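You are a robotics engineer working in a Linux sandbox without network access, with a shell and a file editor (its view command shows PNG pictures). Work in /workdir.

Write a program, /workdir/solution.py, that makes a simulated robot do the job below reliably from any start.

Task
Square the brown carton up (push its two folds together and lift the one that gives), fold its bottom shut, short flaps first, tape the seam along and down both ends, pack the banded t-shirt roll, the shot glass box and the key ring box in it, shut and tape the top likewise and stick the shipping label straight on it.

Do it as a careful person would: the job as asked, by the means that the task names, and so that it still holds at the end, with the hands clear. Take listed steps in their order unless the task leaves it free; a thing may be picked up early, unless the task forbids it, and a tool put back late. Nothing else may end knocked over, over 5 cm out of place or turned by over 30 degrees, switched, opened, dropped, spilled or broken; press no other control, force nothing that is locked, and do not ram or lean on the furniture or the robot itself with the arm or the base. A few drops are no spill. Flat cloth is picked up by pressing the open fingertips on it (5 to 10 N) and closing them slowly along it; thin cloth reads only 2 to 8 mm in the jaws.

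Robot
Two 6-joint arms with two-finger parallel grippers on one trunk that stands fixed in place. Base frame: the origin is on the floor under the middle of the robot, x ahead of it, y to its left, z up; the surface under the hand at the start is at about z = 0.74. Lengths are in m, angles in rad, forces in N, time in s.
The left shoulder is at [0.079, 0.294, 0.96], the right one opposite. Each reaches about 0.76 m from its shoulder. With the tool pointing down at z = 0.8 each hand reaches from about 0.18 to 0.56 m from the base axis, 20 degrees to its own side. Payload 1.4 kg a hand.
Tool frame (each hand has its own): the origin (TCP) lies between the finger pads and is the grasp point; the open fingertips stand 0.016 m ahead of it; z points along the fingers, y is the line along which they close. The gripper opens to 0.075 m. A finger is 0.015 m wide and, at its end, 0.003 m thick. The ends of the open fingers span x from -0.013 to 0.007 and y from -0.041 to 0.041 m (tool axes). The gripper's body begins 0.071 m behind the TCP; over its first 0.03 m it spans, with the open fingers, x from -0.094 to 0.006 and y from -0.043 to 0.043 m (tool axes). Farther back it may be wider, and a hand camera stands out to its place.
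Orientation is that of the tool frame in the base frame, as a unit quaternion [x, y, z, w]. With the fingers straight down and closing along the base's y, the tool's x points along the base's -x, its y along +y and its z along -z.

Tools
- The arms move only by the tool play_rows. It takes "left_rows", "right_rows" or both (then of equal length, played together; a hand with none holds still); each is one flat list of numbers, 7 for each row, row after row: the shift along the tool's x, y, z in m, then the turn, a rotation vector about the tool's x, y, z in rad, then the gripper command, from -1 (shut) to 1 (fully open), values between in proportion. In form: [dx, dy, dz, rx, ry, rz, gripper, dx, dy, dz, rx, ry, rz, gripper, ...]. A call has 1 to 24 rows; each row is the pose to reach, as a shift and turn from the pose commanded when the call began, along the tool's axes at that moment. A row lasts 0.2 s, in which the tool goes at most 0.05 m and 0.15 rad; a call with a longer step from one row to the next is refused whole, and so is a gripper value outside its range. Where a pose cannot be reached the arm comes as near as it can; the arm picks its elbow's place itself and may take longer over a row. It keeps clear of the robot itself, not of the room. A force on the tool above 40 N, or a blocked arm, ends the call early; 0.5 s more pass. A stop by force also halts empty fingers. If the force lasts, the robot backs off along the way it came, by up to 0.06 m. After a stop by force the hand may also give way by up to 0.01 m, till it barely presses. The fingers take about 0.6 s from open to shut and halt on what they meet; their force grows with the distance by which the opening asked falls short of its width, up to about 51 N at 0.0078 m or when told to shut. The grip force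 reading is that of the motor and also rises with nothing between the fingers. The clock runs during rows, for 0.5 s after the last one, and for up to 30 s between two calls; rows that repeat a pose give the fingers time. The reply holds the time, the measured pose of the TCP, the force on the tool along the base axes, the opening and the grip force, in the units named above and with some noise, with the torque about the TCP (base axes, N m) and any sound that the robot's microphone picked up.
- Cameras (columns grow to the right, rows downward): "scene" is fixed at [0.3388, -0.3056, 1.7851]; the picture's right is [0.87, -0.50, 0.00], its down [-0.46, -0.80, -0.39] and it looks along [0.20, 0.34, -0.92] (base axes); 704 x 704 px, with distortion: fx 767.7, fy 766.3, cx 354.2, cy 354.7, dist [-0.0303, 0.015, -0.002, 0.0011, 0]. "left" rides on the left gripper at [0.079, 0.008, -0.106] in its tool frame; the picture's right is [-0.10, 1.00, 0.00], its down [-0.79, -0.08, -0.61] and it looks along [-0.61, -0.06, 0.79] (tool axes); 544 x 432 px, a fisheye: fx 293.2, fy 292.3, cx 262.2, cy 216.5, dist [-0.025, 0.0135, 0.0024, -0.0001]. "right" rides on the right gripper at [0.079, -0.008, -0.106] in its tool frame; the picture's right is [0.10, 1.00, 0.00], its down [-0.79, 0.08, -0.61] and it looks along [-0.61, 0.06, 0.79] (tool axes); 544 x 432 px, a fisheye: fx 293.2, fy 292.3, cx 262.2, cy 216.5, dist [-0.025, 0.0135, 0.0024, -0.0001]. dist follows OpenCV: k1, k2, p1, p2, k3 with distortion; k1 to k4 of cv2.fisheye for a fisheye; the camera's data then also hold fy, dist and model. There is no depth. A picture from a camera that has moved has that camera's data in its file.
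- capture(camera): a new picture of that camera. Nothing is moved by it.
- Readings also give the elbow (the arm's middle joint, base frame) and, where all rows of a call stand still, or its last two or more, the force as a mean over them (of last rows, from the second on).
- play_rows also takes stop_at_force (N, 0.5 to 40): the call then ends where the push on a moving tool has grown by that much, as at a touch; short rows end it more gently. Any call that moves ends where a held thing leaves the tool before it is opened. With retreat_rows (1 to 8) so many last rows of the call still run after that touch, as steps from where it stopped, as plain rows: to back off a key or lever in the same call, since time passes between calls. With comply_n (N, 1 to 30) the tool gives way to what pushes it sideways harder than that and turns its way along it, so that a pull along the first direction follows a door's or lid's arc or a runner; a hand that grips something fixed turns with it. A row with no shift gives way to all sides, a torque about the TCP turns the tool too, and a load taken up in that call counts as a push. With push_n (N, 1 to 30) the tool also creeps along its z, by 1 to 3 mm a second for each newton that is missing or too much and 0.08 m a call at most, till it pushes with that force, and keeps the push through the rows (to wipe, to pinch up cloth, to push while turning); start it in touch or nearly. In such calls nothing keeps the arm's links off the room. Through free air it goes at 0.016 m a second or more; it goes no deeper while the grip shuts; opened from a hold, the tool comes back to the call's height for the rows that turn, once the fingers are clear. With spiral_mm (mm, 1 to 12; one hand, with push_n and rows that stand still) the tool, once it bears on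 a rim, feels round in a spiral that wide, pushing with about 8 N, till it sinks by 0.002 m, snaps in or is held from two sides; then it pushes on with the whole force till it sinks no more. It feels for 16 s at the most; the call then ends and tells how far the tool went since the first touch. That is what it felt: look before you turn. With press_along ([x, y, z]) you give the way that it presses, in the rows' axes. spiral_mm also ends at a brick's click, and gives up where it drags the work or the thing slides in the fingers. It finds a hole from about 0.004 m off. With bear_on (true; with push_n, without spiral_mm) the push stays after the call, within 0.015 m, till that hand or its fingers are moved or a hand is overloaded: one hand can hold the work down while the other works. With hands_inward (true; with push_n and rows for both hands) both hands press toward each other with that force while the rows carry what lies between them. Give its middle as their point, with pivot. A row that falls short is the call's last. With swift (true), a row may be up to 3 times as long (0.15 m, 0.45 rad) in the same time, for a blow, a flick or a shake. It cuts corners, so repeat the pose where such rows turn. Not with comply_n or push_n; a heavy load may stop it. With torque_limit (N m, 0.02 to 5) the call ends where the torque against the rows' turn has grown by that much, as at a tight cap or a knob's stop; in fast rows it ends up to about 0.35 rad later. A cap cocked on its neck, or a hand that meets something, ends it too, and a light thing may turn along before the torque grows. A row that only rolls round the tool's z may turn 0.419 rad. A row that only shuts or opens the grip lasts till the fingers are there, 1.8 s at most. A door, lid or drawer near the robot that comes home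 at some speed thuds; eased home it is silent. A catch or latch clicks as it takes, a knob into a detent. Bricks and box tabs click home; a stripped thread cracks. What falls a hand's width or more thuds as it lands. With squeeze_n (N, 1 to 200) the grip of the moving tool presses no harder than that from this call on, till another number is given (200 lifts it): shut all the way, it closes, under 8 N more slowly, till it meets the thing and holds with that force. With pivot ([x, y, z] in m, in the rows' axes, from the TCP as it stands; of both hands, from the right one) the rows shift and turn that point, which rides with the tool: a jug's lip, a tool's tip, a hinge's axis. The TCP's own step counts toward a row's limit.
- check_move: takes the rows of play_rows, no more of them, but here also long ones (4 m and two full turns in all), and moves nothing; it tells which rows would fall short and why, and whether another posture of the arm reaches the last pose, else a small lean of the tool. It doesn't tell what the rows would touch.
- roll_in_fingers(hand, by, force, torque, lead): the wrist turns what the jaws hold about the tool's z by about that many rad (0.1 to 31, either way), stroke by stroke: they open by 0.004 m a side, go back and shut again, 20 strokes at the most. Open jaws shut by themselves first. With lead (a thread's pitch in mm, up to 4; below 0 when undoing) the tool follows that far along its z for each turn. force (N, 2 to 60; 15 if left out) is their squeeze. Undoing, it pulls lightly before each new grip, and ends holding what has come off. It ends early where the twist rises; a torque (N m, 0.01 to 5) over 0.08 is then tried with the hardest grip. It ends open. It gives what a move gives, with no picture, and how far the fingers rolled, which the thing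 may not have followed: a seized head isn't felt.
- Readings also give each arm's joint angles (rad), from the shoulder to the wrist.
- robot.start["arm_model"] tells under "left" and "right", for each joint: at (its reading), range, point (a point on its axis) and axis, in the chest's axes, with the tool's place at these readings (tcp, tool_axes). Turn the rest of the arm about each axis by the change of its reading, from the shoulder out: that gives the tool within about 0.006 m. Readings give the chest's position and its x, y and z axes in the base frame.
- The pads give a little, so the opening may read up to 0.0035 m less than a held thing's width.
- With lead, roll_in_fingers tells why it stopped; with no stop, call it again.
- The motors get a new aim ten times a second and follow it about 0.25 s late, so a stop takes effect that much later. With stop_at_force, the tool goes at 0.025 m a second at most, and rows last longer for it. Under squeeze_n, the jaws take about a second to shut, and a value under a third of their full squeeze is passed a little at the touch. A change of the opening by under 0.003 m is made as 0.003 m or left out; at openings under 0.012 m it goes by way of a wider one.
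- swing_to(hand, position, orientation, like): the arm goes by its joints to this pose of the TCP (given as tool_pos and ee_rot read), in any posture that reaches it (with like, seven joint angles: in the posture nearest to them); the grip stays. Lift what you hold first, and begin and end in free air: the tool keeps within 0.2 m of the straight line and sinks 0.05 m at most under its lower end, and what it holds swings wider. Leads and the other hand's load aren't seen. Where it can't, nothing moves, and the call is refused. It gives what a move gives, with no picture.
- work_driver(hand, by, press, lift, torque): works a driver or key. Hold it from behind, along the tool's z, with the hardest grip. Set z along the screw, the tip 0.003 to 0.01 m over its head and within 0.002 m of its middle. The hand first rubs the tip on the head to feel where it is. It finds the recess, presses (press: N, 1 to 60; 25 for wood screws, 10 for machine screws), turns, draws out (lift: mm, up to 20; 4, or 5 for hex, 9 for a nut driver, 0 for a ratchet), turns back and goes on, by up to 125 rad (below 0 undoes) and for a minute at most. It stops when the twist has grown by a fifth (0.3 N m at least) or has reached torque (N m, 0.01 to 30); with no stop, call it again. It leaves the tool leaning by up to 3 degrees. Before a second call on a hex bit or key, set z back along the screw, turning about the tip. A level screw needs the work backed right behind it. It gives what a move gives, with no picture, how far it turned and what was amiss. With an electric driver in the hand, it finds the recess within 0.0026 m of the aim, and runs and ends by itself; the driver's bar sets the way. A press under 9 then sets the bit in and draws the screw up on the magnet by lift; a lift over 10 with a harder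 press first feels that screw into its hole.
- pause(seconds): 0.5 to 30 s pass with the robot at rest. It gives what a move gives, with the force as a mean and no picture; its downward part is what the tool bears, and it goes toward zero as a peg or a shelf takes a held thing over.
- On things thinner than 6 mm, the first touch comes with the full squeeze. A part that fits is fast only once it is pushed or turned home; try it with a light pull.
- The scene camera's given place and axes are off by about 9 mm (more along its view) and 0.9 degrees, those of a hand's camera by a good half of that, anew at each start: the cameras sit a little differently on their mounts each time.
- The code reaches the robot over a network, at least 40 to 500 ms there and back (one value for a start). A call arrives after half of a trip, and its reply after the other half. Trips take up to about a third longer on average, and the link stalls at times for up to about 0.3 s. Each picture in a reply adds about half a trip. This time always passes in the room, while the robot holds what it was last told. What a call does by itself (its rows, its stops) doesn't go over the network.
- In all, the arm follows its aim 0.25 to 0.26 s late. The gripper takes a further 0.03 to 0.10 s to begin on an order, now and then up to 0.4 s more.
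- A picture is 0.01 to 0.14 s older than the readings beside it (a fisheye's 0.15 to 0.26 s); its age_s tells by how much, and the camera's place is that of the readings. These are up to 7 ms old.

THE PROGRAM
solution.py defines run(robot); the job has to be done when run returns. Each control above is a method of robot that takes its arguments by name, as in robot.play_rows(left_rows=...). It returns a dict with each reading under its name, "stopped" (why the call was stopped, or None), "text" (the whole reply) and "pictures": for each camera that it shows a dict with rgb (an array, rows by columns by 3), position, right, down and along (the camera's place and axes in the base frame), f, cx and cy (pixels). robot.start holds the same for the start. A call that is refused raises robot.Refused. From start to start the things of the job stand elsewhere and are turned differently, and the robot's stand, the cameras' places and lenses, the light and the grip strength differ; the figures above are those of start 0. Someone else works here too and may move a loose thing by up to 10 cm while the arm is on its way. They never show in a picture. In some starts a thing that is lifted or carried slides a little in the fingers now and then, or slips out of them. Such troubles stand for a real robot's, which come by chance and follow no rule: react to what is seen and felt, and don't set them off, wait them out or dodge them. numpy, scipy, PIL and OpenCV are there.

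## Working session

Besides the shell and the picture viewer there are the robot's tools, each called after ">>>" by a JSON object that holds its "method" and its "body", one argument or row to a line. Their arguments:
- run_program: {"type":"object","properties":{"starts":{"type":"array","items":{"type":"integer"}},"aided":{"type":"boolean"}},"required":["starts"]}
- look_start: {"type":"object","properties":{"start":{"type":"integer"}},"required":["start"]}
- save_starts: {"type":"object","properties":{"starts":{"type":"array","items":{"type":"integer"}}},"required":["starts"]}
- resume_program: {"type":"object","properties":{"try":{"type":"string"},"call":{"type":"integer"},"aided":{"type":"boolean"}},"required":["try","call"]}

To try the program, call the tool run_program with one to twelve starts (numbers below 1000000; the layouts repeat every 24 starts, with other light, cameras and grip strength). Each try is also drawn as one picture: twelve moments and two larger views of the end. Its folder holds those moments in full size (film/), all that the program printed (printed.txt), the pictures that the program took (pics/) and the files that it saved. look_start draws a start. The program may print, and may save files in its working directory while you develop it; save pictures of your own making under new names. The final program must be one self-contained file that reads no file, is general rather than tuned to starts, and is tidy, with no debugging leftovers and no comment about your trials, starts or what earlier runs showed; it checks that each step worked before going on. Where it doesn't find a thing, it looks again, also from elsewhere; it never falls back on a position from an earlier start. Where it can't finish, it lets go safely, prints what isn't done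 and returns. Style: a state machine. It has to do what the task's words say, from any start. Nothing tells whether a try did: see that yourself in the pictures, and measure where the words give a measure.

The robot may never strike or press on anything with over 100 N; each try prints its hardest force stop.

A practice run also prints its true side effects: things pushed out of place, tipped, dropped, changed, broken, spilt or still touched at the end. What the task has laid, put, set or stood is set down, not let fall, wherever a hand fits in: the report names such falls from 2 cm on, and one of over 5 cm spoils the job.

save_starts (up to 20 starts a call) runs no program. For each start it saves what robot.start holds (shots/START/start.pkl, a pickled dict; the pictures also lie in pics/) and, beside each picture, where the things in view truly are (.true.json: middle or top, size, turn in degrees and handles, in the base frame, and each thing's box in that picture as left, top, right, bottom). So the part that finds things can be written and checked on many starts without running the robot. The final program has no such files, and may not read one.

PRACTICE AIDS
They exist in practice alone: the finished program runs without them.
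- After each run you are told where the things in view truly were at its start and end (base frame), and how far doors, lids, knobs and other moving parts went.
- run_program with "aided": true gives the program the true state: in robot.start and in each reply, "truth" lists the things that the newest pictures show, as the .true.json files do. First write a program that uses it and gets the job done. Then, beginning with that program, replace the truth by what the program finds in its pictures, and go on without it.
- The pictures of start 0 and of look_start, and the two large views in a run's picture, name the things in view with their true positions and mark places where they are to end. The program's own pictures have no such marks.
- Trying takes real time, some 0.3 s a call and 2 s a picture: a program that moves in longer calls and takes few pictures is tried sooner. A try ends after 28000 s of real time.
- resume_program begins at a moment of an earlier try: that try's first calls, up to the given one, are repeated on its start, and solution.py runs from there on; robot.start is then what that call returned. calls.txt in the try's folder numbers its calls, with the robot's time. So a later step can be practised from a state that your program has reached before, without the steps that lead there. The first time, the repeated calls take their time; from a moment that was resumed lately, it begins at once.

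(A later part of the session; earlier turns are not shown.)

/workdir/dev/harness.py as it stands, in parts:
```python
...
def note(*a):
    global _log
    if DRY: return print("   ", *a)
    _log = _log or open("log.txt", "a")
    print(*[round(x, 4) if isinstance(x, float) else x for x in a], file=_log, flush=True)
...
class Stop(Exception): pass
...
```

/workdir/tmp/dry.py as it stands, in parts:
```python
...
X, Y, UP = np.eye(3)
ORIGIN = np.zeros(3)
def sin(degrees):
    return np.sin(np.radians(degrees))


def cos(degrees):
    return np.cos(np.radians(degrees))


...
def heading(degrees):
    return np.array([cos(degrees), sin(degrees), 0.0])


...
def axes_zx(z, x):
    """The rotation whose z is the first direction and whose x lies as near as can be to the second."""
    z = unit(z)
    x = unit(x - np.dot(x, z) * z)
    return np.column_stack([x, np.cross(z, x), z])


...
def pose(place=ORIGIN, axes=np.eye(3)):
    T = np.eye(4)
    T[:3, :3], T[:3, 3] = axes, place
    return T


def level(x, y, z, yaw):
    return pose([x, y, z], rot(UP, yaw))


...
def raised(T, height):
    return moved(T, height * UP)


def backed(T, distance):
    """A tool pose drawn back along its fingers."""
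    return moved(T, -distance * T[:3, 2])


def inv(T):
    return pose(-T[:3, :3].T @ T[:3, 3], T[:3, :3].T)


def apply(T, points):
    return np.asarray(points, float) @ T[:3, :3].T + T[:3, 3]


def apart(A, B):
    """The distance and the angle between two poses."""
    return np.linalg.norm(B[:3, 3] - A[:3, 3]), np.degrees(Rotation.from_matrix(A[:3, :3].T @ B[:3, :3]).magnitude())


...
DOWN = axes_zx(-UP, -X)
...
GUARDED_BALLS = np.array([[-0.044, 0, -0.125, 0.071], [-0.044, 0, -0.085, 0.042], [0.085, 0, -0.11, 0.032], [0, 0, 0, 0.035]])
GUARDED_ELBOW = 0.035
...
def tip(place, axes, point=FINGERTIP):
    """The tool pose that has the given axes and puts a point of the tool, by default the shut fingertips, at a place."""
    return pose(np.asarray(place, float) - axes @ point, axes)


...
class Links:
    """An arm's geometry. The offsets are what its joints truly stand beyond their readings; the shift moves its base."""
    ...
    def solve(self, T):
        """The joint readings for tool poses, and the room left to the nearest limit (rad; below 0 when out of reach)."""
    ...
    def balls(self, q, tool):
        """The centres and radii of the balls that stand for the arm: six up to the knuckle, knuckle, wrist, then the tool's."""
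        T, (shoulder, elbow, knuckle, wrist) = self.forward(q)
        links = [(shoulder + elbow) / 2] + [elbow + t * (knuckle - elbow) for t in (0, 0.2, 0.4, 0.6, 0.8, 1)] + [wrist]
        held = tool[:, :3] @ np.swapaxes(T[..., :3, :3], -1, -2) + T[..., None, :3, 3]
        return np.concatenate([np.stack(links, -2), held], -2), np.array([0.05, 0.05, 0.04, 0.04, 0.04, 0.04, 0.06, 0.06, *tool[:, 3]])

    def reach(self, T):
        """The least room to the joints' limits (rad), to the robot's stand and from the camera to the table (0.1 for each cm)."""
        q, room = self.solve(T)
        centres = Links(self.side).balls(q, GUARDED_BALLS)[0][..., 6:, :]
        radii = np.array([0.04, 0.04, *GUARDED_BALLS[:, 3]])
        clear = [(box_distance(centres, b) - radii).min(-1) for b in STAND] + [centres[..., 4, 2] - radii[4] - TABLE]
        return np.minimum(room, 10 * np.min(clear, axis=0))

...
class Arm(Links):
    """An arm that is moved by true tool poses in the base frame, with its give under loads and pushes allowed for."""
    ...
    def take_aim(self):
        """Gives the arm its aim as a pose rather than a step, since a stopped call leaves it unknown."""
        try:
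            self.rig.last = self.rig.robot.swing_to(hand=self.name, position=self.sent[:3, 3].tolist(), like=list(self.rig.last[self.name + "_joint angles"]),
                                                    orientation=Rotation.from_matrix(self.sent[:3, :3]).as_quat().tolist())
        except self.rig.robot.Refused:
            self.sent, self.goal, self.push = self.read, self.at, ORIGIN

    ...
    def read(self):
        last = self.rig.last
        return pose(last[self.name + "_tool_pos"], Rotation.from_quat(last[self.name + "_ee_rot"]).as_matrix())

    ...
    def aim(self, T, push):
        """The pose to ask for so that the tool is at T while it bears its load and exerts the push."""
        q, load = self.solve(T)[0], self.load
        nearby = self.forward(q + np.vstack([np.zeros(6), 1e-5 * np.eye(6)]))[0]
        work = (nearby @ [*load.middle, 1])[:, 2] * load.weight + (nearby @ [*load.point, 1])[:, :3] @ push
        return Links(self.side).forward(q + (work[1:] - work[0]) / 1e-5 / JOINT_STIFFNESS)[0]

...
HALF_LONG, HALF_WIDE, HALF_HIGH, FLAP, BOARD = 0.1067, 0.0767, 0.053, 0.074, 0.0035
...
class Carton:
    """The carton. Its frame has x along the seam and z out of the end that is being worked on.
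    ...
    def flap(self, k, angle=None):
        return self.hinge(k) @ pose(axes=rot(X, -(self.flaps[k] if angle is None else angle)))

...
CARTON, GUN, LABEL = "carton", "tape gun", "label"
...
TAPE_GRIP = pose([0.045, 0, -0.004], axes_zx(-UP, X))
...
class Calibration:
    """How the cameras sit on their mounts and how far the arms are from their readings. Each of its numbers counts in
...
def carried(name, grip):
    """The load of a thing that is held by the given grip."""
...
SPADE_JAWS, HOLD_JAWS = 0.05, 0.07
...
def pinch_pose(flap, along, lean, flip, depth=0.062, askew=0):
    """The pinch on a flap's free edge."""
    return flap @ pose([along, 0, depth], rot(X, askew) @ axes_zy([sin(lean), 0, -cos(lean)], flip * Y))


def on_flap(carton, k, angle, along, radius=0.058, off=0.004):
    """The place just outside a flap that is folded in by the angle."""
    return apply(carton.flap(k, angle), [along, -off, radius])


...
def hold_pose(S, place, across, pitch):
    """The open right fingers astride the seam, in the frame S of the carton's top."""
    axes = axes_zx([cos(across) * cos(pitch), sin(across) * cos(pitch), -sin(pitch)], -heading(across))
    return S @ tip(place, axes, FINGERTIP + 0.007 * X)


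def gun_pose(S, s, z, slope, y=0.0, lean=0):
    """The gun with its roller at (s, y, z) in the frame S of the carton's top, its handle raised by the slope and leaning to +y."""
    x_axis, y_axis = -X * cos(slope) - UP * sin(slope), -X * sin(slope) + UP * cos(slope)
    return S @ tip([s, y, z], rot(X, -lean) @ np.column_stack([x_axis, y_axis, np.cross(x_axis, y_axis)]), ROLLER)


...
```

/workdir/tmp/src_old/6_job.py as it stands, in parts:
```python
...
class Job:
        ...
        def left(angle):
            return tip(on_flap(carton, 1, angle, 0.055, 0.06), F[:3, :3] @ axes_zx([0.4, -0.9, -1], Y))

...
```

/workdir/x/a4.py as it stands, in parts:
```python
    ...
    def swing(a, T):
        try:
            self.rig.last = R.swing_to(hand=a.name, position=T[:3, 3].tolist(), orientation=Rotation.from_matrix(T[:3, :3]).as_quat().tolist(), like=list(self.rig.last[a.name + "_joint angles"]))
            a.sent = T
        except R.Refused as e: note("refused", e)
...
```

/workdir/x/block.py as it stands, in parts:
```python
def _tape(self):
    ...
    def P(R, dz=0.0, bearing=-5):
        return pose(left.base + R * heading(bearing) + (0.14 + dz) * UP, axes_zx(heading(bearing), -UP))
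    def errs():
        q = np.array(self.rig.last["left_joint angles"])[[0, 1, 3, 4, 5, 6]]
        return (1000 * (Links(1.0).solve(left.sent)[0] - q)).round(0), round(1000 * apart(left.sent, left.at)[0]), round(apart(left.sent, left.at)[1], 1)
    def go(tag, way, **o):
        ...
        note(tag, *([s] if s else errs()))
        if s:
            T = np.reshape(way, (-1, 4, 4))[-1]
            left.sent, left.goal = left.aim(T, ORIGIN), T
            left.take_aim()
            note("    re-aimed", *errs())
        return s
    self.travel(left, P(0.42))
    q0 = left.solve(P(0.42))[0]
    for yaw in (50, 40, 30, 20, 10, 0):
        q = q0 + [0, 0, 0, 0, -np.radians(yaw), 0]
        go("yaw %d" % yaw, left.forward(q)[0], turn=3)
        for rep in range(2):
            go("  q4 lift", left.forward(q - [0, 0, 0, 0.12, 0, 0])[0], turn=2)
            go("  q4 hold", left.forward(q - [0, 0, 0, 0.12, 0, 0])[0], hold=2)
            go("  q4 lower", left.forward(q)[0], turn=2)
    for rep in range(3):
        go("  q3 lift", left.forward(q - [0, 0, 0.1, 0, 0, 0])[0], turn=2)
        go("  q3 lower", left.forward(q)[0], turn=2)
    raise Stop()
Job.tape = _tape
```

```bash
cd /workdir; cat > tmp/b2.py <<'EOF'
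exec(open('/workdir/dev/lib.py').read())
def arm_for(d4,d6,side=1.0):
    n=np.zeros(36); o=6 if side>0 else 21; n[o+9]=d4/3.5; n[o+11]=d6/3.5
    return Calibration(n).links[side]
STROKE=(("via",(-0.03,0.045,85,0.11),0,0),("feel0",(-0.075,0.035,94,0.052),0,0),("out",(-0.125,0.027,94,0.025),5,0),("dn",(-0.141,-0.04,94,0),5,0),("wall",(-0.119,-0.04,94,0),5,4),("edge",(-0.119,0.0,94,0),5,2.5),
 ("top",(-0.06,0.0125,98,0),0,-5.5j),("mid",(0.06,0.0175,50,0),0,-5.5j),("far",(0.125,0.02,42,0),0,-5.5j),("fdn",(0.119,-0.04,42,0),0,-5),("off",(0.165,-0.03,55,0),0,0),("up",(0.155,0.05,60,0),0,0))
def grip_b(b,x=0.045): return pose([x,0,0.0],axes_zx([sin(b),0,-cos(b)],X))
def ev(b,spot,d4,d6,lean0=5):
    arm=arm_for(d4,d6); g=grip_b(b); arm.load=carried(GUN,g); S=level(spot[0],spot[1],0.919,spot[2]); D=[];R=[];Q=[]
    for name,place,lean,push in STROKE:
        T=gun_pose(S,*place,lean=lean0*lean/5)@g; p=S[:3,0]*np.real(push)+UP*np.imag(push); A=Arm.aim(arm,T,p)
        D.append(1000*apart(A,T)[0]); R.append(min(arm.reach(T),Links(1.0).reach(A))); Q.append(arm.solve(T)[0])
    return np.array(D),np.array(R),np.array(Q)
if __name__=='__main__':
  print([s[0] for s in STROKE])
  for spot in ((0.43,0.012,24),(0.43,0.012,14),(0.43,0.012,4)):
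    for b in (0,20,30,40,50):
        D=ev(b,spot,7,0)[0]; D4=ev(b,spot,4,0)[0]; Dm=ev(b,spot,-7,0)[0]
        R=np.min([ev(b,spot,d4,d6)[1] for d4 in (-7,7) for d6 in (-7,7)],0)
        print(spot[2],b,'d7',D.round().astype(int),'d4 %d d-7 %d'%(D4.max(),Dm.max()),'reach',(100*R).round().astype(int))
  print(ev(30,(0.43,0.012,24),0,0)[2]); print(ev(0,(0.43,0.012,24),0,0)[2])
EOF
python3 tmp/b2.py
```

```text
['via', 'feel0', 'out', 'dn', 'wall', 'edge', 'top', 'mid', 'far', 'fdn', 'off', 'up']
24 0 d7 [62 81 86 85 84 85 34 34 33 64 59 62] d4 68 d-7 54 reach [59 43 15 18 32 32 67 51  4 28 15  6]
24 20 d7 [54 72 78 80 79 78 33 17 50 81 57 64] d4 79 d-7 87 reach [  68   51   21   24   39   38   77  -25 -117  -85  -95 -109]
24 30 d7 [ 49  66  73  75  73  72  33  31 114 125  92 102] d4 129 d-7 151 reach [  52   62   29   31   47   46   86  -93 -195 -161 -159 -172]
24 40 d7 [ 44  59  66  69  66  65  34  80 164 168 132 142] d4 173 d-7 200 reach [  24   52   39   40   58   57   63 -152 -254 -221 -212 -223]
24 50 d7 [ 39  52  59  62  59  56  34 121 202 205 168 179] d4 210 d-7 236 reach [  -4   25   45   52   71   56   33 -200 -297 -265 -255 -266]
14 0 d7 [50 69 78 80 88 84 33 32 32 64 57 59] d4 71 d-7 56 reach [ 31  65  32  27  33  42  66  36 -48 -26 -37 -41]
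14 20 d7 [ 44  64  72  76  85  79  31  28 113 128 100 106] d4 131 d-7 150 reach [  45   69   32   29   46   45   87  -90 -197 -165 -166 -173]
14 30 d7 [ 40  59  68  72  81  74  31  84 175 180 144 150] d4 185 d-7 210 reach [  25   68   37   36   53   52   84 -158 -268 -236 -226 -232]
14 40 d7 [ 37  54  62  66  74  68  31 127 216 220 182 187] d4 225 d-7 249 reach [  -1   43   46   44   63   61   57 -208 -315 -284 -271 -277]
14 50 d7 [ 33  49  56  60  67  60  32 161 246 252 213 219] d4 257 d-7 278 reach [ -29   18   40   54   68   52   31 -249 -351 -321 -308 -314]
4 0 d7 [42 55 62 67 80 74 31 30 51 68 62 64] d4 64 d-7 60 reach [  8  33  44  28  31  45  50  -1 -97 -75 -86 -86]
4 20 d7 [ 35  51  59  65  83  73  28  86 182 187 155 157] d4 192 d-7 218 reach [   6   52   53   43   62   60   71 -163 -279 -249 -240 -241]
4 30 d7 [ 33  50  57  63  82  71  28 135 229 234 196 198] d4 239 d-7 262 reach [ -17   47   56   47   66   64   70 -219 -331 -301 -288 -289]
4 40 d7 [ 31  47  55  60  78  67  28 169 260 267 227 229] d4 272 d-7 291 reach [ -43   25   48   54   74   64   46 -259 -368 -339 -325 -327]
4 50 d7 [ 28  44  51  56  73  62  29 196 284 293 254 256] d4 298 d-7 316 reach [ -60    5   27   60   58   42   24 -291 -398 -369 -355 -357]
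[[ 0.366 -0.197  1.581  0.883  0.882 -0.403]
 [ 0.798 -0.263  1.736  0.63   1.31  -0.241]
 [ 0.992 -0.349  1.905  0.44   1.471 -0.128]
 [ 1.066 -0.287  2.131  0.15   1.538 -0.097]
 [ 0.985 -0.275  2.122  0.15   1.464 -0.131]
 [ 0.985 -0.27   1.96   0.307  1.464 -0.131]
 [ 0.876 -0.117  1.734  0.468  1.412 -0.259]
 [ 0.155  1.009  0.238  1.401  0.457 -0.276]
 [ 0.068  1.116  0.238  1.549  0.361 -0.422]
 [ 0.073  1.199  0.238  1.453  0.362 -0.409]
 [ 0.082  1.116  0.238  1.394  0.467 -0.471]
 [ 0.11   0.964  0.238  1.455  0.518 -0.453]]
[[ 0.247 -0.493  2.284 -0.232  0.676  0.087]
 [ 0.704 -0.518  2.355 -0.278  1.133 -0.07 ]
 [ 0.938 -0.547  2.488 -0.472  1.368 -0.051]
 [ 1.029 -0.323  2.65  -0.856  1.458 -0.059]
 [ 0.935 -0.304  2.638 -0.865  1.365 -0.051]
 [ 0.935 -0.392  2.518 -0.656  1.365 -0.051]
 [ 0.792 -0.295  2.329 -0.476  1.221 -0.14 ]
 [ 0.133  0.518  1.5   -0.46   0.562  0.698]
 [ 0.046  0.892  0.935 -0.269  0.476  0.838]
 [ 0.051  0.909  1.145 -0.496  0.48   0.838]
 [ 0.05   0.879  1.042 -0.362  0.479  0.611]
 [ 0.075  0.738  0.939 -0.118  0.504  0.524]]
```

```bash
cd /workdir; python3 - <<'EOF'
import re
for d in ('088_start1','089_start1','087_start2','087_start1','087_start17','086_start7'):
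    t={int(l.split()[0]):float(l.split()[1]) for l in open(f'runs/{d}/calls.txt') if l[0].isdigit()}
    bl={int(m) for m in re.findall(r'>> #(\d+) stopped.*blocked',open(f'runs/{d}/log.txt').read())}
    ex=[];b=[]
    for l in open(f'runs/{d}/moves.txt'):
        w=l.split(); n=int(w[0][1:])
        if w[1]!='tape' or w[3]!='l' or n-1 not in t: continue
        e=round(t[n]-t[n-1]-0.2*int(w[4])-0.5,1)
        (b if n in bl else ex).append((e,int(w[4])) if n in bl else e)
    print(d,'blocked',b,'\n   others',ex)
EOF
grep -h "blocked" runs/0[5-8]*/log.txt | grep -v TROUBLE| sed 's/#[0-9]*//' | cut -c1-70 | sort | uniq -c
```

```text
088_start1 blocked [(0.7, 1), (0.7, 1), (0.6, 1), (0.8, 1), (0.8, 4), (0.8, 4), (0.7, 4), (0.7, 3), (0.6, 4)] 
   others [0.3, 0.3, 0.5, 0.2, 0.2, 0.2, 0.2, 0.2, 0.1, 0.2, 0.1, 0.2, 0.2, 0.1, 0.2, 0.2, 0.2, 0.2, 0.1, 0.2, 0.2, 0.1, 0.2, 0.2, 0.2, 0.1, 0.2, 0.2, 0.1, 0.2, 0.2, 0.2, 0.2, 0.2, 0.2, 0.2, 0.2, 0.2, 0.2, 0.1, 0.2, 0.2, 0.4, 0.1, 0.1, 0.2, 0.2, 0.2]
089_start1 blocked [(0.8, 4), (0.7, 4), (0.6, 3)] 
   others [0.2, 0.3, 0.4, 0.1, 0.3, 0.1, 0.2, 0.2, 0.2, 0.2, 0.2, 0.1, 0.2, 0.2, 0.2, 0.1, 0.2, 0.2, 0.2, 0.1, 0.2, 0.3, 0.2, 0.1, 0.2, 0.2, 0.3, 0.2, 0.2, 0.2, 0.2, 0.1, 0.2, 0.2, 0.2, 0.2, 0.1, 0.2, 0.2, 0.2, 0.2, 0.2, 0.1, 0.2, 0.2, 0.2, 0.3, 0.2, 0.2, 0.1]
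087_start2 blocked [(0.6, 10), (0.9, 1), (0.7, 10), (0.7, 10)] 
   others [8.6, 0.3, 0.5, 0.2, 0.2, 0.2, 0.2, 0.2, 0.2, 1.0, 0.1, 0.2, 0.2, 0.3, 0.2, 10.9, 0.2, 0.4, 0.1, 0.2, 0.2, 0.2, 0.1, 0.3, 0.2, 0.1, 0.2, 0.2, 1.2, 0.1, 0.1, 0.2, 0.3, 0.2, 2.6, 0.3, 0.6, 0.1, 0.2, 0.3, 0.1, 0.1, 0.2, 1.1, 0.1, 0.2, 0.1, 0.4, 0.1, 9.5, 0.3, 0.5, 0.2, 0.2, 0.3, 0.1, 0.1, 0.2, 1.0, 0.2, 0.1, 0.1, 0.4, 0.1]
087_start1 blocked [(0.6, 10)] 
   others [9.0, 0.3, 0.6, 0.2, 0.2, 0.3, 0.2, 0.2, 0.2, 1.0, 0.1, 0.2, 1.2, 0.2]
087_start17 blocked [(0.6, 10), (-0.2, 2)] 
   others [1.1, 0.2, 0.5, 0.0, 0.9, 0.1, 0.1, 0.1, 0.1, 0.9, 0.1]
086_start7 blocked [(0.8, 10)] 
   others [1.3, 0.4, 0.4, 0.3, 0.3, 0.3, 0.2, 0.2, 0.3, 1.0, 0.2, 0.3, 0.4, 0.2, 1.3, 0.4, 1.1, 0.3, 0.2, 0.4, 0.2, 0.3, 0.3, 0.4, 0.2, 0.2, 0.2, 0.3, 0.2, 0.2, 0.2, 0.2, 0.5, 0.4, 0.3, 0.4, 0.2, 0.2, 0.2, 0.2, 0.3, 0.2, 0.2, 0.2, 0.2, 0.3, 0.4, 0.3, 0.2, 0.2, 0.6, 0.2, 1.4, 0.4, 0.6, 0.4, 0.3, 0.4, 0.2, 0.2, 0.4, 0.4, 0.2, 0.2, 0.2, 0.2, 0.3, 0.2, 0.3, 0.2, 0.7, 0.2, 0.5, 0.2, 0.2, 0.2, 0.2, 0.3, 0.2, 0.3, 0.2, 0.2, 0.2, 0.3, 1.0, 0.3, 0.2, 0.4, 0.2]
      7    >>  stopped in row 1 (left hand): the arm was blocked; the commande
      6    >>  stopped in row 10 (left hand): the arm was blocked; the command
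      1    >>  stopped in row 17 (left hand): the arm was blocked (forearm on 
      2    >>  stopped in row 3 (left hand): the arm was blocked; the commande
      6    >>  stopped in row 4 (left hand): the arm was blocked; the commande
      1    >> stopped in row 14 (right hand): the arm was blocked (forearm on 
      1    >> stopped in row 6 (left hand): the arm was blocked; the commanded
      1   q3 lift stopped in row 3 (left hand): the arm was blocked;
      1   q4 lift stopped in row 4 (left hand): the arm was blocked;
      1   q4 lower stopped in row 4 (left hand): the arm was blocked;
      1 ABORT stopped in row 14 (right hand): the arm was blocked (forearm on 
      1 ABORT stopped in row 6 (left hand): the arm was blocked; the commanded
      1 R 0.43 down true 58.7 [-6. -3. 58.] 11.5deg read 39.0 3.10s stopped in
      1 R 0.53 in  true 63.5 [-7. -2. 63.] 11.5deg read 42.6 3.10s stopped in 
      1 R 0.55 down true 64.3 [-7. -2. 64.] 11.6deg read 43.1 3.10s stopped in
      1 R 0.57 down true 65.8 [-7. -2. 65.] 11.8deg read 44.5 3.20s stopped in
      1 comply up true 68.9 [-8. -2. 68.] 11.9deg read 47.3 3.90s stopped in r
      1 stop up true 66.5 [-8. -2. 66.] 11.6deg read 44.8 3.90s stopped in row
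      1 swift down true 67.8 [-7. -2. 67.] 11.9deg read 46.2 3.80s stopped in 
      1 torque down true 67.2 [-8. -2. 67.] 11.8deg read 45.6 3.70s stopped in
      1 torque hold true 66.7 [-7. -2. 66.] 11.7deg read 45.3 3.50s stopped in
```

```bash
cd /workdir; python3 - <<'EOF'
s=open('x/block.py').read()
a=s.index("    q0 = left.solve"); b=s.index("    raise Stop()")
s=s[:a]+'''    for hold in (1, 0, 2):
        for R in (0.5, 0.53, 0.56, 0.53, 0.5, 0.53, 0.56, 0.58):
            go("h%d R %.2f in" % (hold, R), P(R), hold=hold)
            go("h%d up" % hold, P(R, 0.003), hold=hold)
            go("h%d down" % hold, P(R, -0.02), step=0.008, hold=hold)
            go("h%d down3" % hold, P(R, -0.023), hold=hold)
'''+s[b:]
open('x/block.py','w').write(s)
EOF
dev/build 87:1:251 CHECKS=False x/block.py
```

```text
resume 087_start1 call 251 ck_0251_tape.pkl
```

>>> {"method": "resume_program", "body": {
  "try": "087_start1",
  "call": 251
}}

```text
start 1: the program ran to its end; ended at 695 s after 122 calls; force stops 0; side effects: tape gun is still touched; picture: runs/090_start1/film.png
truly, at the start (base frame, m): banded t-shirt roll middle [0.426, 0.372, 0.76], turned 81.0 degrees; brown carton inside top [0.511, 0.166, 0.818], turned -107.0 degrees; shot glass box middle [0.591, -0.168, 0.762], turned -99.0 degrees; key ring box middle [0.406, -0.133, 0.753], turned -25.0 degrees; shipping label middle [0.681, -0.152, 0.815], turned -90.0 degrees; white shot glass middle [0.467, -0.626, 0.78], turned -90.0 degrees; silicone wrap middle [0.472, -0.348, 0.772], turned -90.0 degrees; oven rack middle [0.532, -0.49, 0.799], turned -90.0 degrees; brown carton left bottom flap middle [0.481, 0.207, 0.748], turned to 0.0 degrees (shut 90.0, open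 0.0); silicone wrap middle [0.555, -0.348, 0.772], turned -90.0 degrees; brown carton front bottom flap middle [0.468, 0.179, 0.742], turned to 0.0 degrees (shut 90.0, open 0.0); silicone wrap middle [0.472, -0.265, 0.772], turned -90.0 degrees; brown carton back bottom flap middle [0.424, 0.036, 0.751], turned to 0.0 degrees (shut 90.0, open 0.0); white shot glass middle [0.613, -0.626, 0.78], turned -90.0 degrees; silicone wrap middle [0.555, -0.265, 0.772], turned -90.0 degrees; brown carton left wall middle [0.562, 0.182, 0.748], turned to 2.0 degrees (shut 90.0, open 0.0)
truly, at the end (base frame, m): brown carton middle [0.418, 0.028, 0.866], turned -158.0 degrees; banded t-shirt roll middle [0.301, 0.32, 0.76], turned 0.0 degrees; brown carton inside top [0.447, -0.043, 0.911], turned -158.0 degrees; shot glass box middle [0.278, -0.318, 0.762], turned 0.0 degrees; key ring box middle [0.26, -0.418, 0.753], turned 60.0 degrees; shipping label middle [0.681, -0.152, 0.815], turned -90.0 degrees; red tape gun middle [0.65, 0.237, 1.012], turned 148.0 degrees; silicone wrap middle [0.472, -0.348, 0.772], turned -90.0 degrees; brown carton left bottom flap middle [0.51, -0.017, 0.915], turned to 87.1 degrees (shut 90.0, open 0.0); brown carton left wall middle [0.546, -0.003, 0.866], turned to 89.8 degrees (shut 90.0, open 0.0); white shot glass middle [0.467, -0.626, 0.78], turned -90.0 degrees; brown carton front bottom flap middle [0.429, 0.001, 0.941], turned to 51.0 degrees (shut 90.0, open 0.0); silicone wrap middle [0.472, -0.265, 0.772], turned -90.0 degrees; leaflet middle [0.903, 0.095, 0.879], turned -90.0 degrees; oven rack middle [0.532, -0.49, 0.799], turned -90.0 degrees; brown carton left top flap middle [0.546, -0.003, 0.782], turned to 0.0 degrees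 (shut 90.0, open 0.0)
truly, parts that move: brown carton left bottom flap turns from 90 (shut) to 0 (open) degrees: 0 at the start, 0 to 90 on the way, 87.1 at the end; brown carton front bottom flap turns from 90 (shut) to 0 (open) degrees: 0 at the start, 0 to 90.3 on the way, 51 at the end; brown carton back bottom flap turns from 90 (shut) to 0 (open) degrees: 0 at the start, 0 to 88.9 on the way, 48 at the end; brown carton left wall turns from 90 (shut) to 0 (open) degrees: 2 at the start, 2 to 89.8 on the way, 89.8 at the end; brown carton right bottom flap turns from 90 (shut) to 0 (open) degrees: 90 at the start, 86.9 to 90 on the way, 86.9 at the end; brown carton back wall turns from 90 (shut) to 0 (open) degrees: 90.4 at the start, 90.2 to 90.4 on the way, 90.2 at the end; brown carton right wall turns from 90 (shut) to 0 (open) degrees: 89.6 at the start, 89.6 to 89.8 on the way, 89.8 at the end; brown carton left top flap turns from 90 (shut) to 0 (open) degrees: 0 at the start, 0 to 0 on the way, 0 at the end
```

```bash
cd /workdir; grep -v ">>" runs/090_start1/log.txt | awk '{k=$1; if ($0~/blocked/) {b[k]++; print} else n[k]++} END {for (k in n) print k, n[k], b[k]}' | cut -c1-100
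```

```text
h1 down stopped in row 4 (left hand): the arm was blocked;
h1 down3 stopped in row 2 (left hand): the arm was blocked;
h0 down3 stopped in row 1 (left hand): the arm was blocked;
h0 down3 stopped in row 1 (left hand): the arm was blocked;
h2 down stopped in row 5 (left hand): the arm was blocked;
h2 down3 stopped in row 3 (left hand): the arm was blocked;
re-aimed 6 
== 2 
offsets 1 
#255 1 
h0 30 2
h1 30 2
h2 30 2
```

```bash
cd /workdir; grep -v ">>" runs/090_start1/log.txt | cut -c1-80 | sed -n 4,110p | sed 's/stopped in row//' | paste - - | column -t -s$'\t'
```

```text
bash: column: command not found
```

```bash
cd /workdir; grep -v ">>" runs/090_start1/log.txt | cut -c1-80 | sed -n 4,110p | sed 's/stopped in row.*/BLOCKED/; s/\. /,/g; s/  */ /g' | paste - - -
```

```text
h1 R 0.50 in [ -4,-21,-34,-90, -3, 11.] 71 12.5	h1 up [ -4,-23,-30,-91, -3, 11.] 71 12.6	h1 down [ -4, -22, -22,-108, -3, 11.] 69 12.8
h1 down3 [ -2, -24, -16,-108, -3, 11.] 67 12.6	h1 R 0.53 in [ -4,-26,-22,-96, -3, 11.] 70 12.5	h1 up [ -6, -30, -22,-100, -5, 11.] 73 12.9
h1 down [ -4, -25, -17,-111, -5, 11.] 70 12.8	h1 down3 [ -4, -23, -14,-110, -5, 11.] 69 12.8	h1 R 0.56 in [ -4, -24, -20,-100, -5, 11.] 71 12.5
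h1 up [ -4, -27, -22,-102, -5, 11.] 73 12.8	h1 down [ -2, -25, -15,-116, -5, 11.] 72 13.2	h1 down3 [ -4, -27, -8,-118, -5, 11.] 70 12.9
h1 R 0.53 in [ -6, -40, -10,-106, -5, 11.] 75 13.1	h1 up [ -4, -40, -18,-101, -5, 11.] 77 13.4	h1 down [ -4, -20, -12,-118, -5, 11.] 66 12.7
h1 down3 [ -4, -22, -11,-114, -5, 11.] 68 12.8	h1 R 0.50 in [ -4, -33, -12,-109, -5, 11.] 71 13.1	h1 up [ -2, -35, -18,-103, -5, 11.] 74 13.1
h1 down [ -4, -26, -10,-113, -5, 11.] 67 12.7	h1 down3 [ -4, -24, -10,-112, -5, 11.] 66 12.5	h1 R 0.53 in [ -2,-27,-19,-99, -3, 11.] 70 12.6
h1 up [ -2, -31, -20,-101, -3, 11.] 74 13.0	h1 down [ -2, -27, -14,-112, -3, 11.] 71 13.0	h1 down3 [ -2, -25, -13,-110, -3, 11.] 69 12.8
h1 R 0.56 in [ -2, -28, -15,-104, -3, 11.] 71 12.7	h1 up [ -2, -32, -17,-105, -3, 11.] 75 13.1	h1 down [ -2, -27, -11,-117, -3, 11.] 72 13.1
h1 down3 [ -4, -27, -11,-113, -3, 11.] 71 12.9	h1 R 0.58 in [ -2, -24, -17,-110, -3, 11.] 72 12.8	h1 up [ -2, -25, -21,-109, -3, 10.] 74 13.2
h1 down BLOCKED	 re-aimed [ -0, -37, -28,-104, -3, 11.] 84 14.0	h1 down3 BLOCKED
 re-aimed [ -0,-35,-33,-99, -3, 6.] 82 13.7	h0 R 0.50 in [ -2,-33,-20,-95, -3, 8.] 72 12.8	h0 up [ -4,-33,-28,-96, -5, 8.] 75 13.2
h0 down [ -2, -22, -22,-106, -5, 8.] 68 12.6	h0 down3 [ -2, -19, -19,-108, -5, 8.] 66 12.4	h0 R 0.53 in [ -4,-20,-26,-99, -5, 8.] 69 12.5
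h0 up [ -2, -23, -25,-101, -3, 8.] 71 12.7	h0 down [ -2, -21, -15,-114, -5, 8.] 69 12.8	h0 down3 BLOCKED
 re-aimed [ -2,-37,-28,-96, -5, 8.] 79 13.6	h0 R 0.56 in [ -2,-21,-22,-92, -5, 8.] 68 11.9	h0 up [ -2, -24, -28,-100, -5, 8.] 73 12.7
h0 down [ -4, -24, -18,-107, -5, 8.] 71 12.8	h0 down3 [ -0, -23, -20,-106, -5, 8.] 71 12.6	h0 R 0.53 in [ -4,-34,-19,-98, -6, 8.] 74 12.9
h0 up [ -0,-38,-27,-93, -5, 8.] 78 13.2	h0 down [ -2, -20, -19,-107, -5, 8.] 67 12.5	h0 down3 [ -2, -23, -16,-105, -5, 8.] 68 12.5
h0 R 0.50 in [ -4, -31, -17,-102, -6, 8.] 70 12.8	h0 up [ -6,-33,-23,-94, -6, 8.] 74 12.9	h0 down [ -2, -24, -22,-101, -5, 8.] 68 12.5
h0 down3 [ -2,-22,-23,-98, -6, 8.] 67 12.3	h0 R 0.53 in [ -0,-19,-38,-85, -5, 8.] 71 12.3	h0 up [ -0,-23,-36,-89, -5, 8.] 73 12.7
h0 down [ -2, -18, -21,-109, -5, 8.] 68 12.6	h0 down3 [ -4, -18, -21,-103, -6, 8.] 68 12.4	h0 R 0.56 in [ -2,-22,-33,-92, -5, 8.] 73 12.5
h0 up [ -4,-25,-31,-95, -6, 8.] 75 12.9	h0 down [ -4, -24, -16,-109, -6, 8.] 71 12.8	h0 down3 [ -2, -25, -16,-106, -6, 8.] 71 12.6
h0 R 0.58 in [ -0,-25,-30,-93, -5, 8.] 75 12.7	h0 up [ -0,-27,-32,-97, -5, 8.] 77 13.1	h0 down [ -2, -23, -18,-111, -5, 8.] 72 12.9
h0 down3 BLOCKED	 re-aimed [ -0, -37, -29,-106, -5, 11.] 84 14.1	h2 R 0.50 in [ -6,-36,-19,-97, -8, 11.] 73 12.9
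h2 up [ -6,-37,-25,-93, -8, 11.] 76 13.1	h2 down [ -2, -17, -20,-109, -6, 11.] 67 12.6	h2 down3 [ -2, -21, -17,-108, -6, 11.] 67 12.6
h2 R 0.53 in [ -4,-19,-29,-96, -6, 11.] 69 12.5	h2 up [ -4, -23, -27,-103, -6, 11.] 72 12.9	h2 down [ -2, -18, -21,-114, -6, 11.] 69 12.9
h2 down3 [ -4, -18, -18,-112, -6, 11.] 68 12.7	h2 R 0.56 in [ -2, -21, -26,-100, -6, 11.] 71 12.7	h2 up [ -0, -24, -28,-102, 2, 10.] 74 12.9
h2 down [ 1, -22, -20,-109, 4, 10.] 71 12.8	h2 down3 [ 3, -20, -23,-104, 4, 10.] 70 12.5	h2 R 0.53 in [ -2,-29,-31,-94, 2, 11.] 75 13.0
h2 up [ 3,-33,-37,-87, 2, 10.] 79 13.3	h2 down [ 1, -21, -26,-100, 2, 10.] 70 12.6	h2 down3 [ 1, -18, -23,-100, 2, 10.] 68 12.4
h2 R 0.50 in [ -0,-26,-27,-97, 2, 10.] 71 12.7	h2 up [ -0,-28,-35,-91, 1, 10.] 76 13.2	h2 down [ -0, -22, -22,-104, 1, 10.] 68 12.6
h2 down3 [ -0, -21, -21,-101, 1, 10.] 66 12.3	h2 R 0.53 in [ -0,-19,-35,-87, 1, 10.] 70 12.3	h2 up [ -0,-23,-30,-93, 1, 10.] 72 12.6
h2 down [ -0, -23, -21,-105, 1, 10.] 70 12.8	h2 down3 [ -0, -23, -20,-102, 1, 10.] 69 12.6	h2 R 0.56 in [ -0,-24,-31,-88, 2, 10.] 72 12.4
h2 up [ 1,-27,-33,-91, 2, 10.] 76 12.8	h2 down [ -0, -24, -20,-109, 2, 10.] 72 12.9	h2 down3 [ -0, -25, -15,-109, 2, 10.] 70 12.7
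h2 R 0.58 in [ -0, -17, -31,-100, 2, 10.] 72 12.7	h2 up [ -0, -22, -30,-101, 2, 10.] 75 13.0	h2 down BLOCKED
 re-aimed [ 1, -39, -28,-100, 2, 11.] 84 13.8	h2 down3 BLOCKED	 re-aimed [ -0,-39,-31,-99, 2, 11.] 83 13.8
== END tape #373 t=695		
```

```bash
cd /workdir
cat > tmp/b3.py <<'EOF'
exec(open('/workdir/tmp/b2.py').read().split("if __name__")[0])
LA=[arm_for(a,b) for a in (-6,6) for b in (-6,6)]; RA=[arm_for(a,b,-1.0) for a in (-6,6) for b in (-6,6)]
L0,R0=arm_for(0,0),arm_for(0,0,-1.0); G=raised(TAPE_GRIP,0.004)
for a in LA+[L0]: a.load=carried(GUN,G)
def gap(TL,TR,toolL,toolR,l=L0,r=R0):
    (c1,r1),(c2,r2)=l.balls(l.solve(TL)[0],toolL),r.balls(r.solve(TR)[0],toolR)
    r2=r2.copy(); r2[1:4]+=GUARDED_ELBOW
    return (np.linalg.norm(c1[...,:,None,:]-c2[...,None,:,:],axis=-1)-r1[:,None]-r2).min((-1,-2))
def evaluate(spot,lean0,far=42):
    F=level(spot[0],spot[1],0.866,spot[2]); S=raised(F,HALF_HIGH); c=Carton(F,0,(87,40,87,0))
    P=[(n,(p[0],p[1],far if p[2]==42 else p[2],p[3]),l,f) for n,p,l,f in STROKE]
    Ts=np.array([gun_pose(S,*p,lean=lean0*l/5)@G for n,p,l,f in P])
    reach=np.min([a.reach(Ts) for a in LA],0)
    q=L0.solve(Ts[3:6])[0]; As=[Links(1.0).solve(Arm.aim(L0,T,S[:3,0]*np.real(p[3])))[0] for T,p in zip(Ts[3:6],P[3:6])]
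    e4=np.abs(np.array(As)-q)[:,3]
    fork=lambda angle: hold_pose(F, apply(inv(F), on_flap(c, 3, angle, 0.067, 0.056)) + heading(145) * HOLD_JAWS / 2, 55, 42)
    finger=lambda angle: tip(on_flap(c, 1, angle, 0.055, 0.06), F[:3, :3] @ axes_zx([0.4, -0.9, -1], Y))
    g1=gap(Ts[1:7],fork(90),GUARDED_BALLS,GUARDED_BALLS).min()
    rr=min(a.reach(np.array([fork(25),fork(90),hold_pose(S, [-0.07, -0.10, 0.03], 55, 45),hold_pose(S, [-0.055, -0.005, 0], 45, 55)])).min() for a in RA)
    lf=min(a.reach(np.array([finger(25),finger(90)])).min() for a in LA)
    pinch=min(max(a.reach(np.array([backed(pinch_pose(c.flap(3,0),-0.093,l,1),0.045)]+[pinch_pose(c.flap(3,an),-0.093,l,1) for an in (0,77)])).min() for l in (54,62,70)) for a in RA)
    return dict(via=reach[0],near=reach[1:7].min(),far=reach[7:].min(),e4=e4.max(),gap=g1,hold=rr,finger=lf,pinch=pinch)
if __name__=='__main__':
  for spot in [(0.43,0.012,23)]+[(x,y,yaw) for yaw in (16,10,4) for x in (0.37,0.39,0.41) for y in (-0.02,0.01,0.04)]:
    r=evaluate(spot,5); r0=evaluate(spot,0)
    print(spot,' '.join('%s %.3f'%kv if kv[0] in('e4','gap') else '%s %.2f'%kv for kv in r.items()),'| lean0 e4 %.3f gap %.3f near %.2f'%(r0['e4'],r0['gap'],r0['near']))
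EOF
python3 tmp/b3.py
```

```text
(0.43, 0.012, 23) via 0.57 near 0.21 far 0.04 e4 0.113 gap 0.013 hold 0.63 finger 0.89 pinch 0.25 | lean0 e4 0.111 gap 0.013 near 0.29
(0.37, -0.02, 16) via 0.54 near -0.10 far 0.30 e4 0.109 gap 0.018 hold 0.80 finger 0.65 pinch 0.03 | lean0 e4 0.106 gap 0.018 near -0.05
(0.37, 0.01, 16) via 0.41 near -0.11 far 0.35 e4 0.114 gap 0.020 hold 0.82 finger 0.61 pinch -0.03 | lean0 e4 0.111 gap 0.020 near -0.07
(0.37, 0.04, 16) via 0.27 near -0.11 far 0.29 e4 0.119 gap 0.023 hold 0.84 finger 0.58 pinch 0.01 | lean0 e4 0.117 gap 0.023 near -0.07
(0.39, -0.02, 16) via 0.52 near 0.04 far 0.08 e4 0.114 gap 0.017 hold 0.81 finger 0.82 pinch 0.12 | lean0 e4 0.112 gap 0.017 near 0.10
(0.39, 0.01, 16) via 0.39 near 0.01 far 0.12 e4 0.119 gap 0.019 hold 0.88 finger 0.77 pinch 0.07 | lean0 e4 0.117 gap 0.019 near 0.06
(0.39, 0.04, 16) via 0.27 near 0.05 far 0.15 e4 0.124 gap 0.022 hold 0.89 finger 0.69 pinch 0.06 | lean0 e4 0.122 gap 0.022 near 0.04
(0.41, -0.02, 16) via 0.50 near 0.18 far -0.15 e4 0.118 gap 0.016 hold 0.80 finger 0.90 pinch 0.10 | lean0 e4 0.116 gap 0.016 near 0.24
(0.41, 0.01, 16) via 0.38 near 0.13 far -0.11 e4 0.123 gap 0.018 hold 0.83 finger 0.81 pinch 0.10 | lean0 e4 0.121 gap 0.018 near 0.20
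(0.41, 0.04, 16) via 0.27 near 0.14 far -0.08 e4 0.127 gap 0.021 hold 0.84 finger 0.73 pinch 0.12 | lean0 e4 0.126 gap 0.021 near 0.16
(0.37, -0.02, 10) via 0.36 near -0.03 far -0.01 e4 0.122 gap 0.023 hold 0.73 finger 0.72 pinch -0.11 | lean0 e4 0.120 gap 0.023 near 0.02
(0.37, 0.01, 10) via 0.24 near -0.01 far 0.05 e4 0.126 gap 0.026 hold 0.75 finger 0.69 pinch -0.16 | lean0 e4 0.125 gap 0.026 near -0.01
(0.37, 0.04, 10) via 0.11 near -0.01 far 0.09 e4 0.130 gap 0.029 hold 0.79 finger 0.63 pinch -0.21 | lean0 e4 0.130 gap 0.029 near 0.03
(0.39, -0.02, 10) via 0.35 near 0.10 far -0.24 e4 0.125 gap 0.021 hold 0.79 finger 0.83 pinch 0.02 | lean0 e4 0.124 gap 0.021 near 0.15
(0.39, 0.01, 10) via 0.23 near 0.10 far -0.18 e4 0.129 gap 0.024 hold 0.81 finger 0.74 pinch 0.00 | lean0 e4 0.129 gap 0.024 near 0.12
(0.39, 0.04, 10) via 0.11 near 0.19 far -0.14 e4 0.132 gap 0.027 hold 0.84 finger 0.67 pinch -0.07 | lean0 e4 0.133 gap 0.027 near 0.14
(0.41, -0.02, 10) via 0.33 near 0.25 far -0.46 e4 0.128 gap 0.020 hold 0.84 finger 0.87 pinch 0.07 | lean0 e4 0.128 gap 0.020 near 0.30
(0.41, 0.01, 10) via 0.23 near 0.22 far -0.41 e4 0.131 gap 0.023 hold 0.86 finger 0.79 pinch 0.08 | lean0 e4 0.132 gap 0.023 near 0.25
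(0.41, 0.04, 10) via 0.12 near 0.22 far -0.37 e4 0.133 gap 0.026 hold 0.90 finger 0.72 pinch 0.07 | lean0 e4 0.135 gap 0.026 near 0.25
(0.37, -0.02, 4) via 0.21 near 0.08 far -0.31 e4 0.130 gap 0.029 hold 0.68 finger 0.77 pinch -0.29 | lean0 e4 0.131 gap 0.029 near 0.09
(0.37, 0.01, 4) via 0.10 near 0.11 far -0.24 e4 0.132 gap 0.032 hold 0.71 finger 0.69 pinch -0.29 | lean0 e4 0.135 gap 0.032 near 0.10
(0.37, 0.04, 4) via -0.02 near 0.11 far -0.18 e4 0.133 gap 0.035 hold 0.75 finger 0.62 pinch -0.39 | lean0 e4 0.138 gap 0.035 near 0.13
(0.39, -0.02, 4) via 0.20 near 0.20 far -0.53 e4 0.132 gap 0.027 hold 0.73 finger 0.81 pinch -0.15 | lean0 e4 0.134 gap 0.027 near 0.22
(0.39, 0.01, 4) via 0.09 near 0.23 far -0.46 e4 0.133 gap 0.030 hold 0.75 finger 0.73 pinch -0.13 | lean0 e4 0.137 gap 0.030 near 0.21
(0.39, 0.04, 4) via -0.02 near 0.19 far -0.41 e4 0.132 gap 0.034 hold 0.79 finger 0.67 pinch -0.25 | lean0 e4 0.139 gap 0.034 near 0.27
(0.41, -0.02, 4) via 0.19 near 0.30 far -0.76 e4 0.133 gap 0.026 hold 0.78 finger 0.86 pinch -0.02 | lean0 e4 0.136 gap 0.026 near 0.37
(0.41, 0.01, 4) via 0.09 near 0.25 far -0.69 e4 0.133 gap 0.029 hold 0.81 finger 0.78 pinch 0.01 | lean0 e4 0.138 gap 0.029 near 0.35
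(0.41, 0.04, 4) via -0.01 near 0.21 far -0.64 e4 0.131 gap 0.032 hold 0.85 finger 0.72 pinch 0.00 | lean0 e4 0.139 gap 0.032 near 0.25
```

```bash
cd /workdir; cat > tmp/b4.py <<'EOF'
exec(open('/workdir/tmp/b3.py').read().split("if __name__ ==")[0].rsplit("if __name__",1)[0])
def detail(spot,lean0,slope=94):
    F=level(spot[0],spot[1],0.866,spot[2]); S=raised(F,HALF_HIGH); c=Carton(F,0,(87,40,87,0))
    P=[(n,(p[0],p[1],slope if p[2]==94 else p[2],p[3]),l,f) for n,p,l,f in STROKE[:7]]
    Ts=np.array([gun_pose(S,*p,lean=lean0*l/5)@G for n,p,l,f in P])
    e4=[(L0.solve(T)[0]-Links(1.0).solve(Arm.aim(L0,T,S[:3,0]*np.real(p[3])+UP*np.imag(p[3])))[0])[3] for T,p in zip(Ts,P)]
    fork=lambda angle: hold_pose(F, apply(inv(F), on_flap(c, 3, angle, 0.067, 0.056)) + heading(145) * HOLD_JAWS / 2, 55, 42)
    return (1000*np.array(e4)).round().astype(int),(1000*gap(Ts,fork(90),GUARDED_BALLS,GUARDED_BALLS)).round().astype(int),(100*np.min([a.reach(Ts) for a in LA],0)).round().astype(int)
print([s[0] for s in STROKE[:7]])
for spot in [(0.43,0.012,23),(0.44,0.02,28),(0.455,0.03,28),(0.455,0.03,33),(0.47,0.04,38)]:
    r=evaluate(spot,5); print(spot,' '.join('%s %.3f'%kv if kv[0] in('e4','gap') else '%s %.2f'%kv for kv in r.items()))
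    for lean,slope in ((5,94),(0,94),(-5,94),(-10,94),(0,85)):
        print('    ',lean,slope,*detail(spot,lean,slope))
EOF
python3 tmp/b4.py
```

```text
['via', 'feel0', 'out', 'dn', 'wall', 'edge', 'top']
(0.43, 0.012, 23) via 0.57 near 0.21 far 0.04 e4 0.113 gap 0.013 hold 0.63 finger 0.89 pinch 0.25
     5 94 [ 59  84  92  94 113 105 -51] [96 58 51 56 61 40 13] [57 50 21 22 36 35 69]
     0 94 [ 59  84  89  91 111 103 -51] [96 58 36 44 49 26 13] [57 50 29 30 44 44 69]
     -5 94 [ 59  84  86  87 107  99 -51] [96 58 21 33 39 13 13] [57 50 38 38 53 52 69]
     -10 94 [ 59  84  81  82 102  94 -51] [96 58  8 25 31  3 13] [57 50 47 47 62 62 69]
     0 85 [ 59  75  84  87 118 105 -51] [96 49 43 48 39 24 13] [57 73 52 52 53 67 69]
(0.44, 0.02, 28) via 0.69 near 0.23 far 0.20 e4 0.105 gap 0.012 hold 0.34 finger 0.92 pinch 0.33
     5 94 [ 66  87  94  95 105 101 -49] [96 55 34 39 44 22 12] [69 48 23 26 39 39 71]
     0 94 [ 66  87  91  91 102  98 -49] [96 55 18 27 33  9 12] [69 48 32 34 48 48 71]
     -5 94 [ 66  87  87  87  99  94 -49] [96 55  4 17 23 -3 12] [69 48 42 44 58 58 71]
     -10 94 [ 66  87  82  82  94  89 -49] [ 96  55 -10  10  16 -13  12] [69 48 52 54 69 69 71]
     0 85 [ 66  80  87  89 112 102 -49] [96 46 30 32 39 21 12] [69 73 54 55 56 69 71]
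(0.455, 0.03, 28) via 0.63 near 0.32 far 0.03 e4 0.111 gap 0.012 hold 0.15 finger 0.93 pinch 0.36
     5 94 [ 63  85  93  94 111 104 -51] [96 55 33 35 40 20 12] [63 60 32 35 41 49 71]
     0 94 [ 63  85  90  91 108 101 -51] [96 55 17 22 28  6 12] [63 60 42 45 53 58 71]
     -5 94 [ 63  85  86  87 104  97 -51] [96 55  3 12 18 -6 12] [63 60 52 54 65 68 71]
     -10 94 [ 63  85  82  82 100  93 -51] [ 96  55 -11   4  11 -16  12] [63 60 63 65 78 80 71]
     0 85 [ 63  77  85  87 116 104 -51] [96 46 29 28 38 19 12] [63 75 64 55 57 70 71]
(0.455, 0.03, 33) via 0.73 near 0.30 far 0.31 e4 0.099 gap 0.002 hold -0.02 finger 0.96 pinch 0.34
     5 94 [ 72  89  95  95  99  97 -47] [96 46 15 18 24  2 12] [73 53 30 34 45 47 73]
     0 94 [ 72  89  91  91  96  94 -47] [ 96  46   0   7  13 -11  12] [73 53 40 44 57 57 73]
     -5 94 [ 72  89  87  87  92  90 -47] [ 96  46 -15  -3   4 -22  12] [73 53 51 55 68 68 73]
     -10 94 [ 72  89  82  82  87  85 -47] [ 96  46 -29  -9  -2 -31  12] [73 53 63 67 80 80 73]
     0 85 [ 72  83  89  90 106  99 -47] [96 43 12 12 23  3 12] [73 75 61 59 59 72 73]
(0.47, 0.04, 38) via 0.73 near 0.38 far 0.40 e4 0.094 gap -0.021 hold -0.39 finger 1.02 pinch 0.44
     5 94 [ 77  90  95  94  92  93 -45] [ 95  29  -4  -7  -2 -21  -5] [73 59 38 45 50 56 77]
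     0 94 [ 77  90  91  91  89  90 -45] [ 95  29 -19 -19 -13 -34  -5] [73 59 49 56 62 67 77]
     -5 94 [ 77  90  87  87  85  86 -45] [ 95  29 -34 -29 -22 -46  -5] [73 59 61 68 75 80 77]
     -10 94 [ 77  90  82  82  80  81 -45] [ 95  29 -48 -34 -27 -55  -5] [73 59 75 81 88 93 77]
     0 85 [ 77  86  90  91 100  96 -45] [ 95  42  -5 -13  -1 -17  -5] [73 76 69 63 63 76 77]
```

```bash
cd /workdir; python3 - <<'EOF'
s=open('x/block.py').read()
a=s.index("    for hold in (1, 0, 2)"); b=s.index("    raise Stop()")
s=s[:a]+'''    def swing(tag, T):
        t = self.rig.last["time"]
        left.sent, left.goal = left.aim(T, ORIGIN), T
        left.take_aim()
        note(tag, *errs(), "%.1fs" % (self.rig.last["time"] - t), self.rig.last["stopped"])
    for R in (0.56, 0.58, 0.57, 0.585, 0.58, 0.585):
        swing("R %.2f in" % R, P(R, 0.003))
        swing("down", P(R, -0.02))
        swing("down3", P(R, -0.023))
        swing("down6", P(R, -0.028))
        swing("down9", P(R, -0.035))
'''+s[b:]
open('x/block.py','w').write(s)
EOF
dev/build 87:1:251 CHECKS=False x/block.py
```

```text
resume 087_start1 call 251 ck_0251_tape.pkl
```

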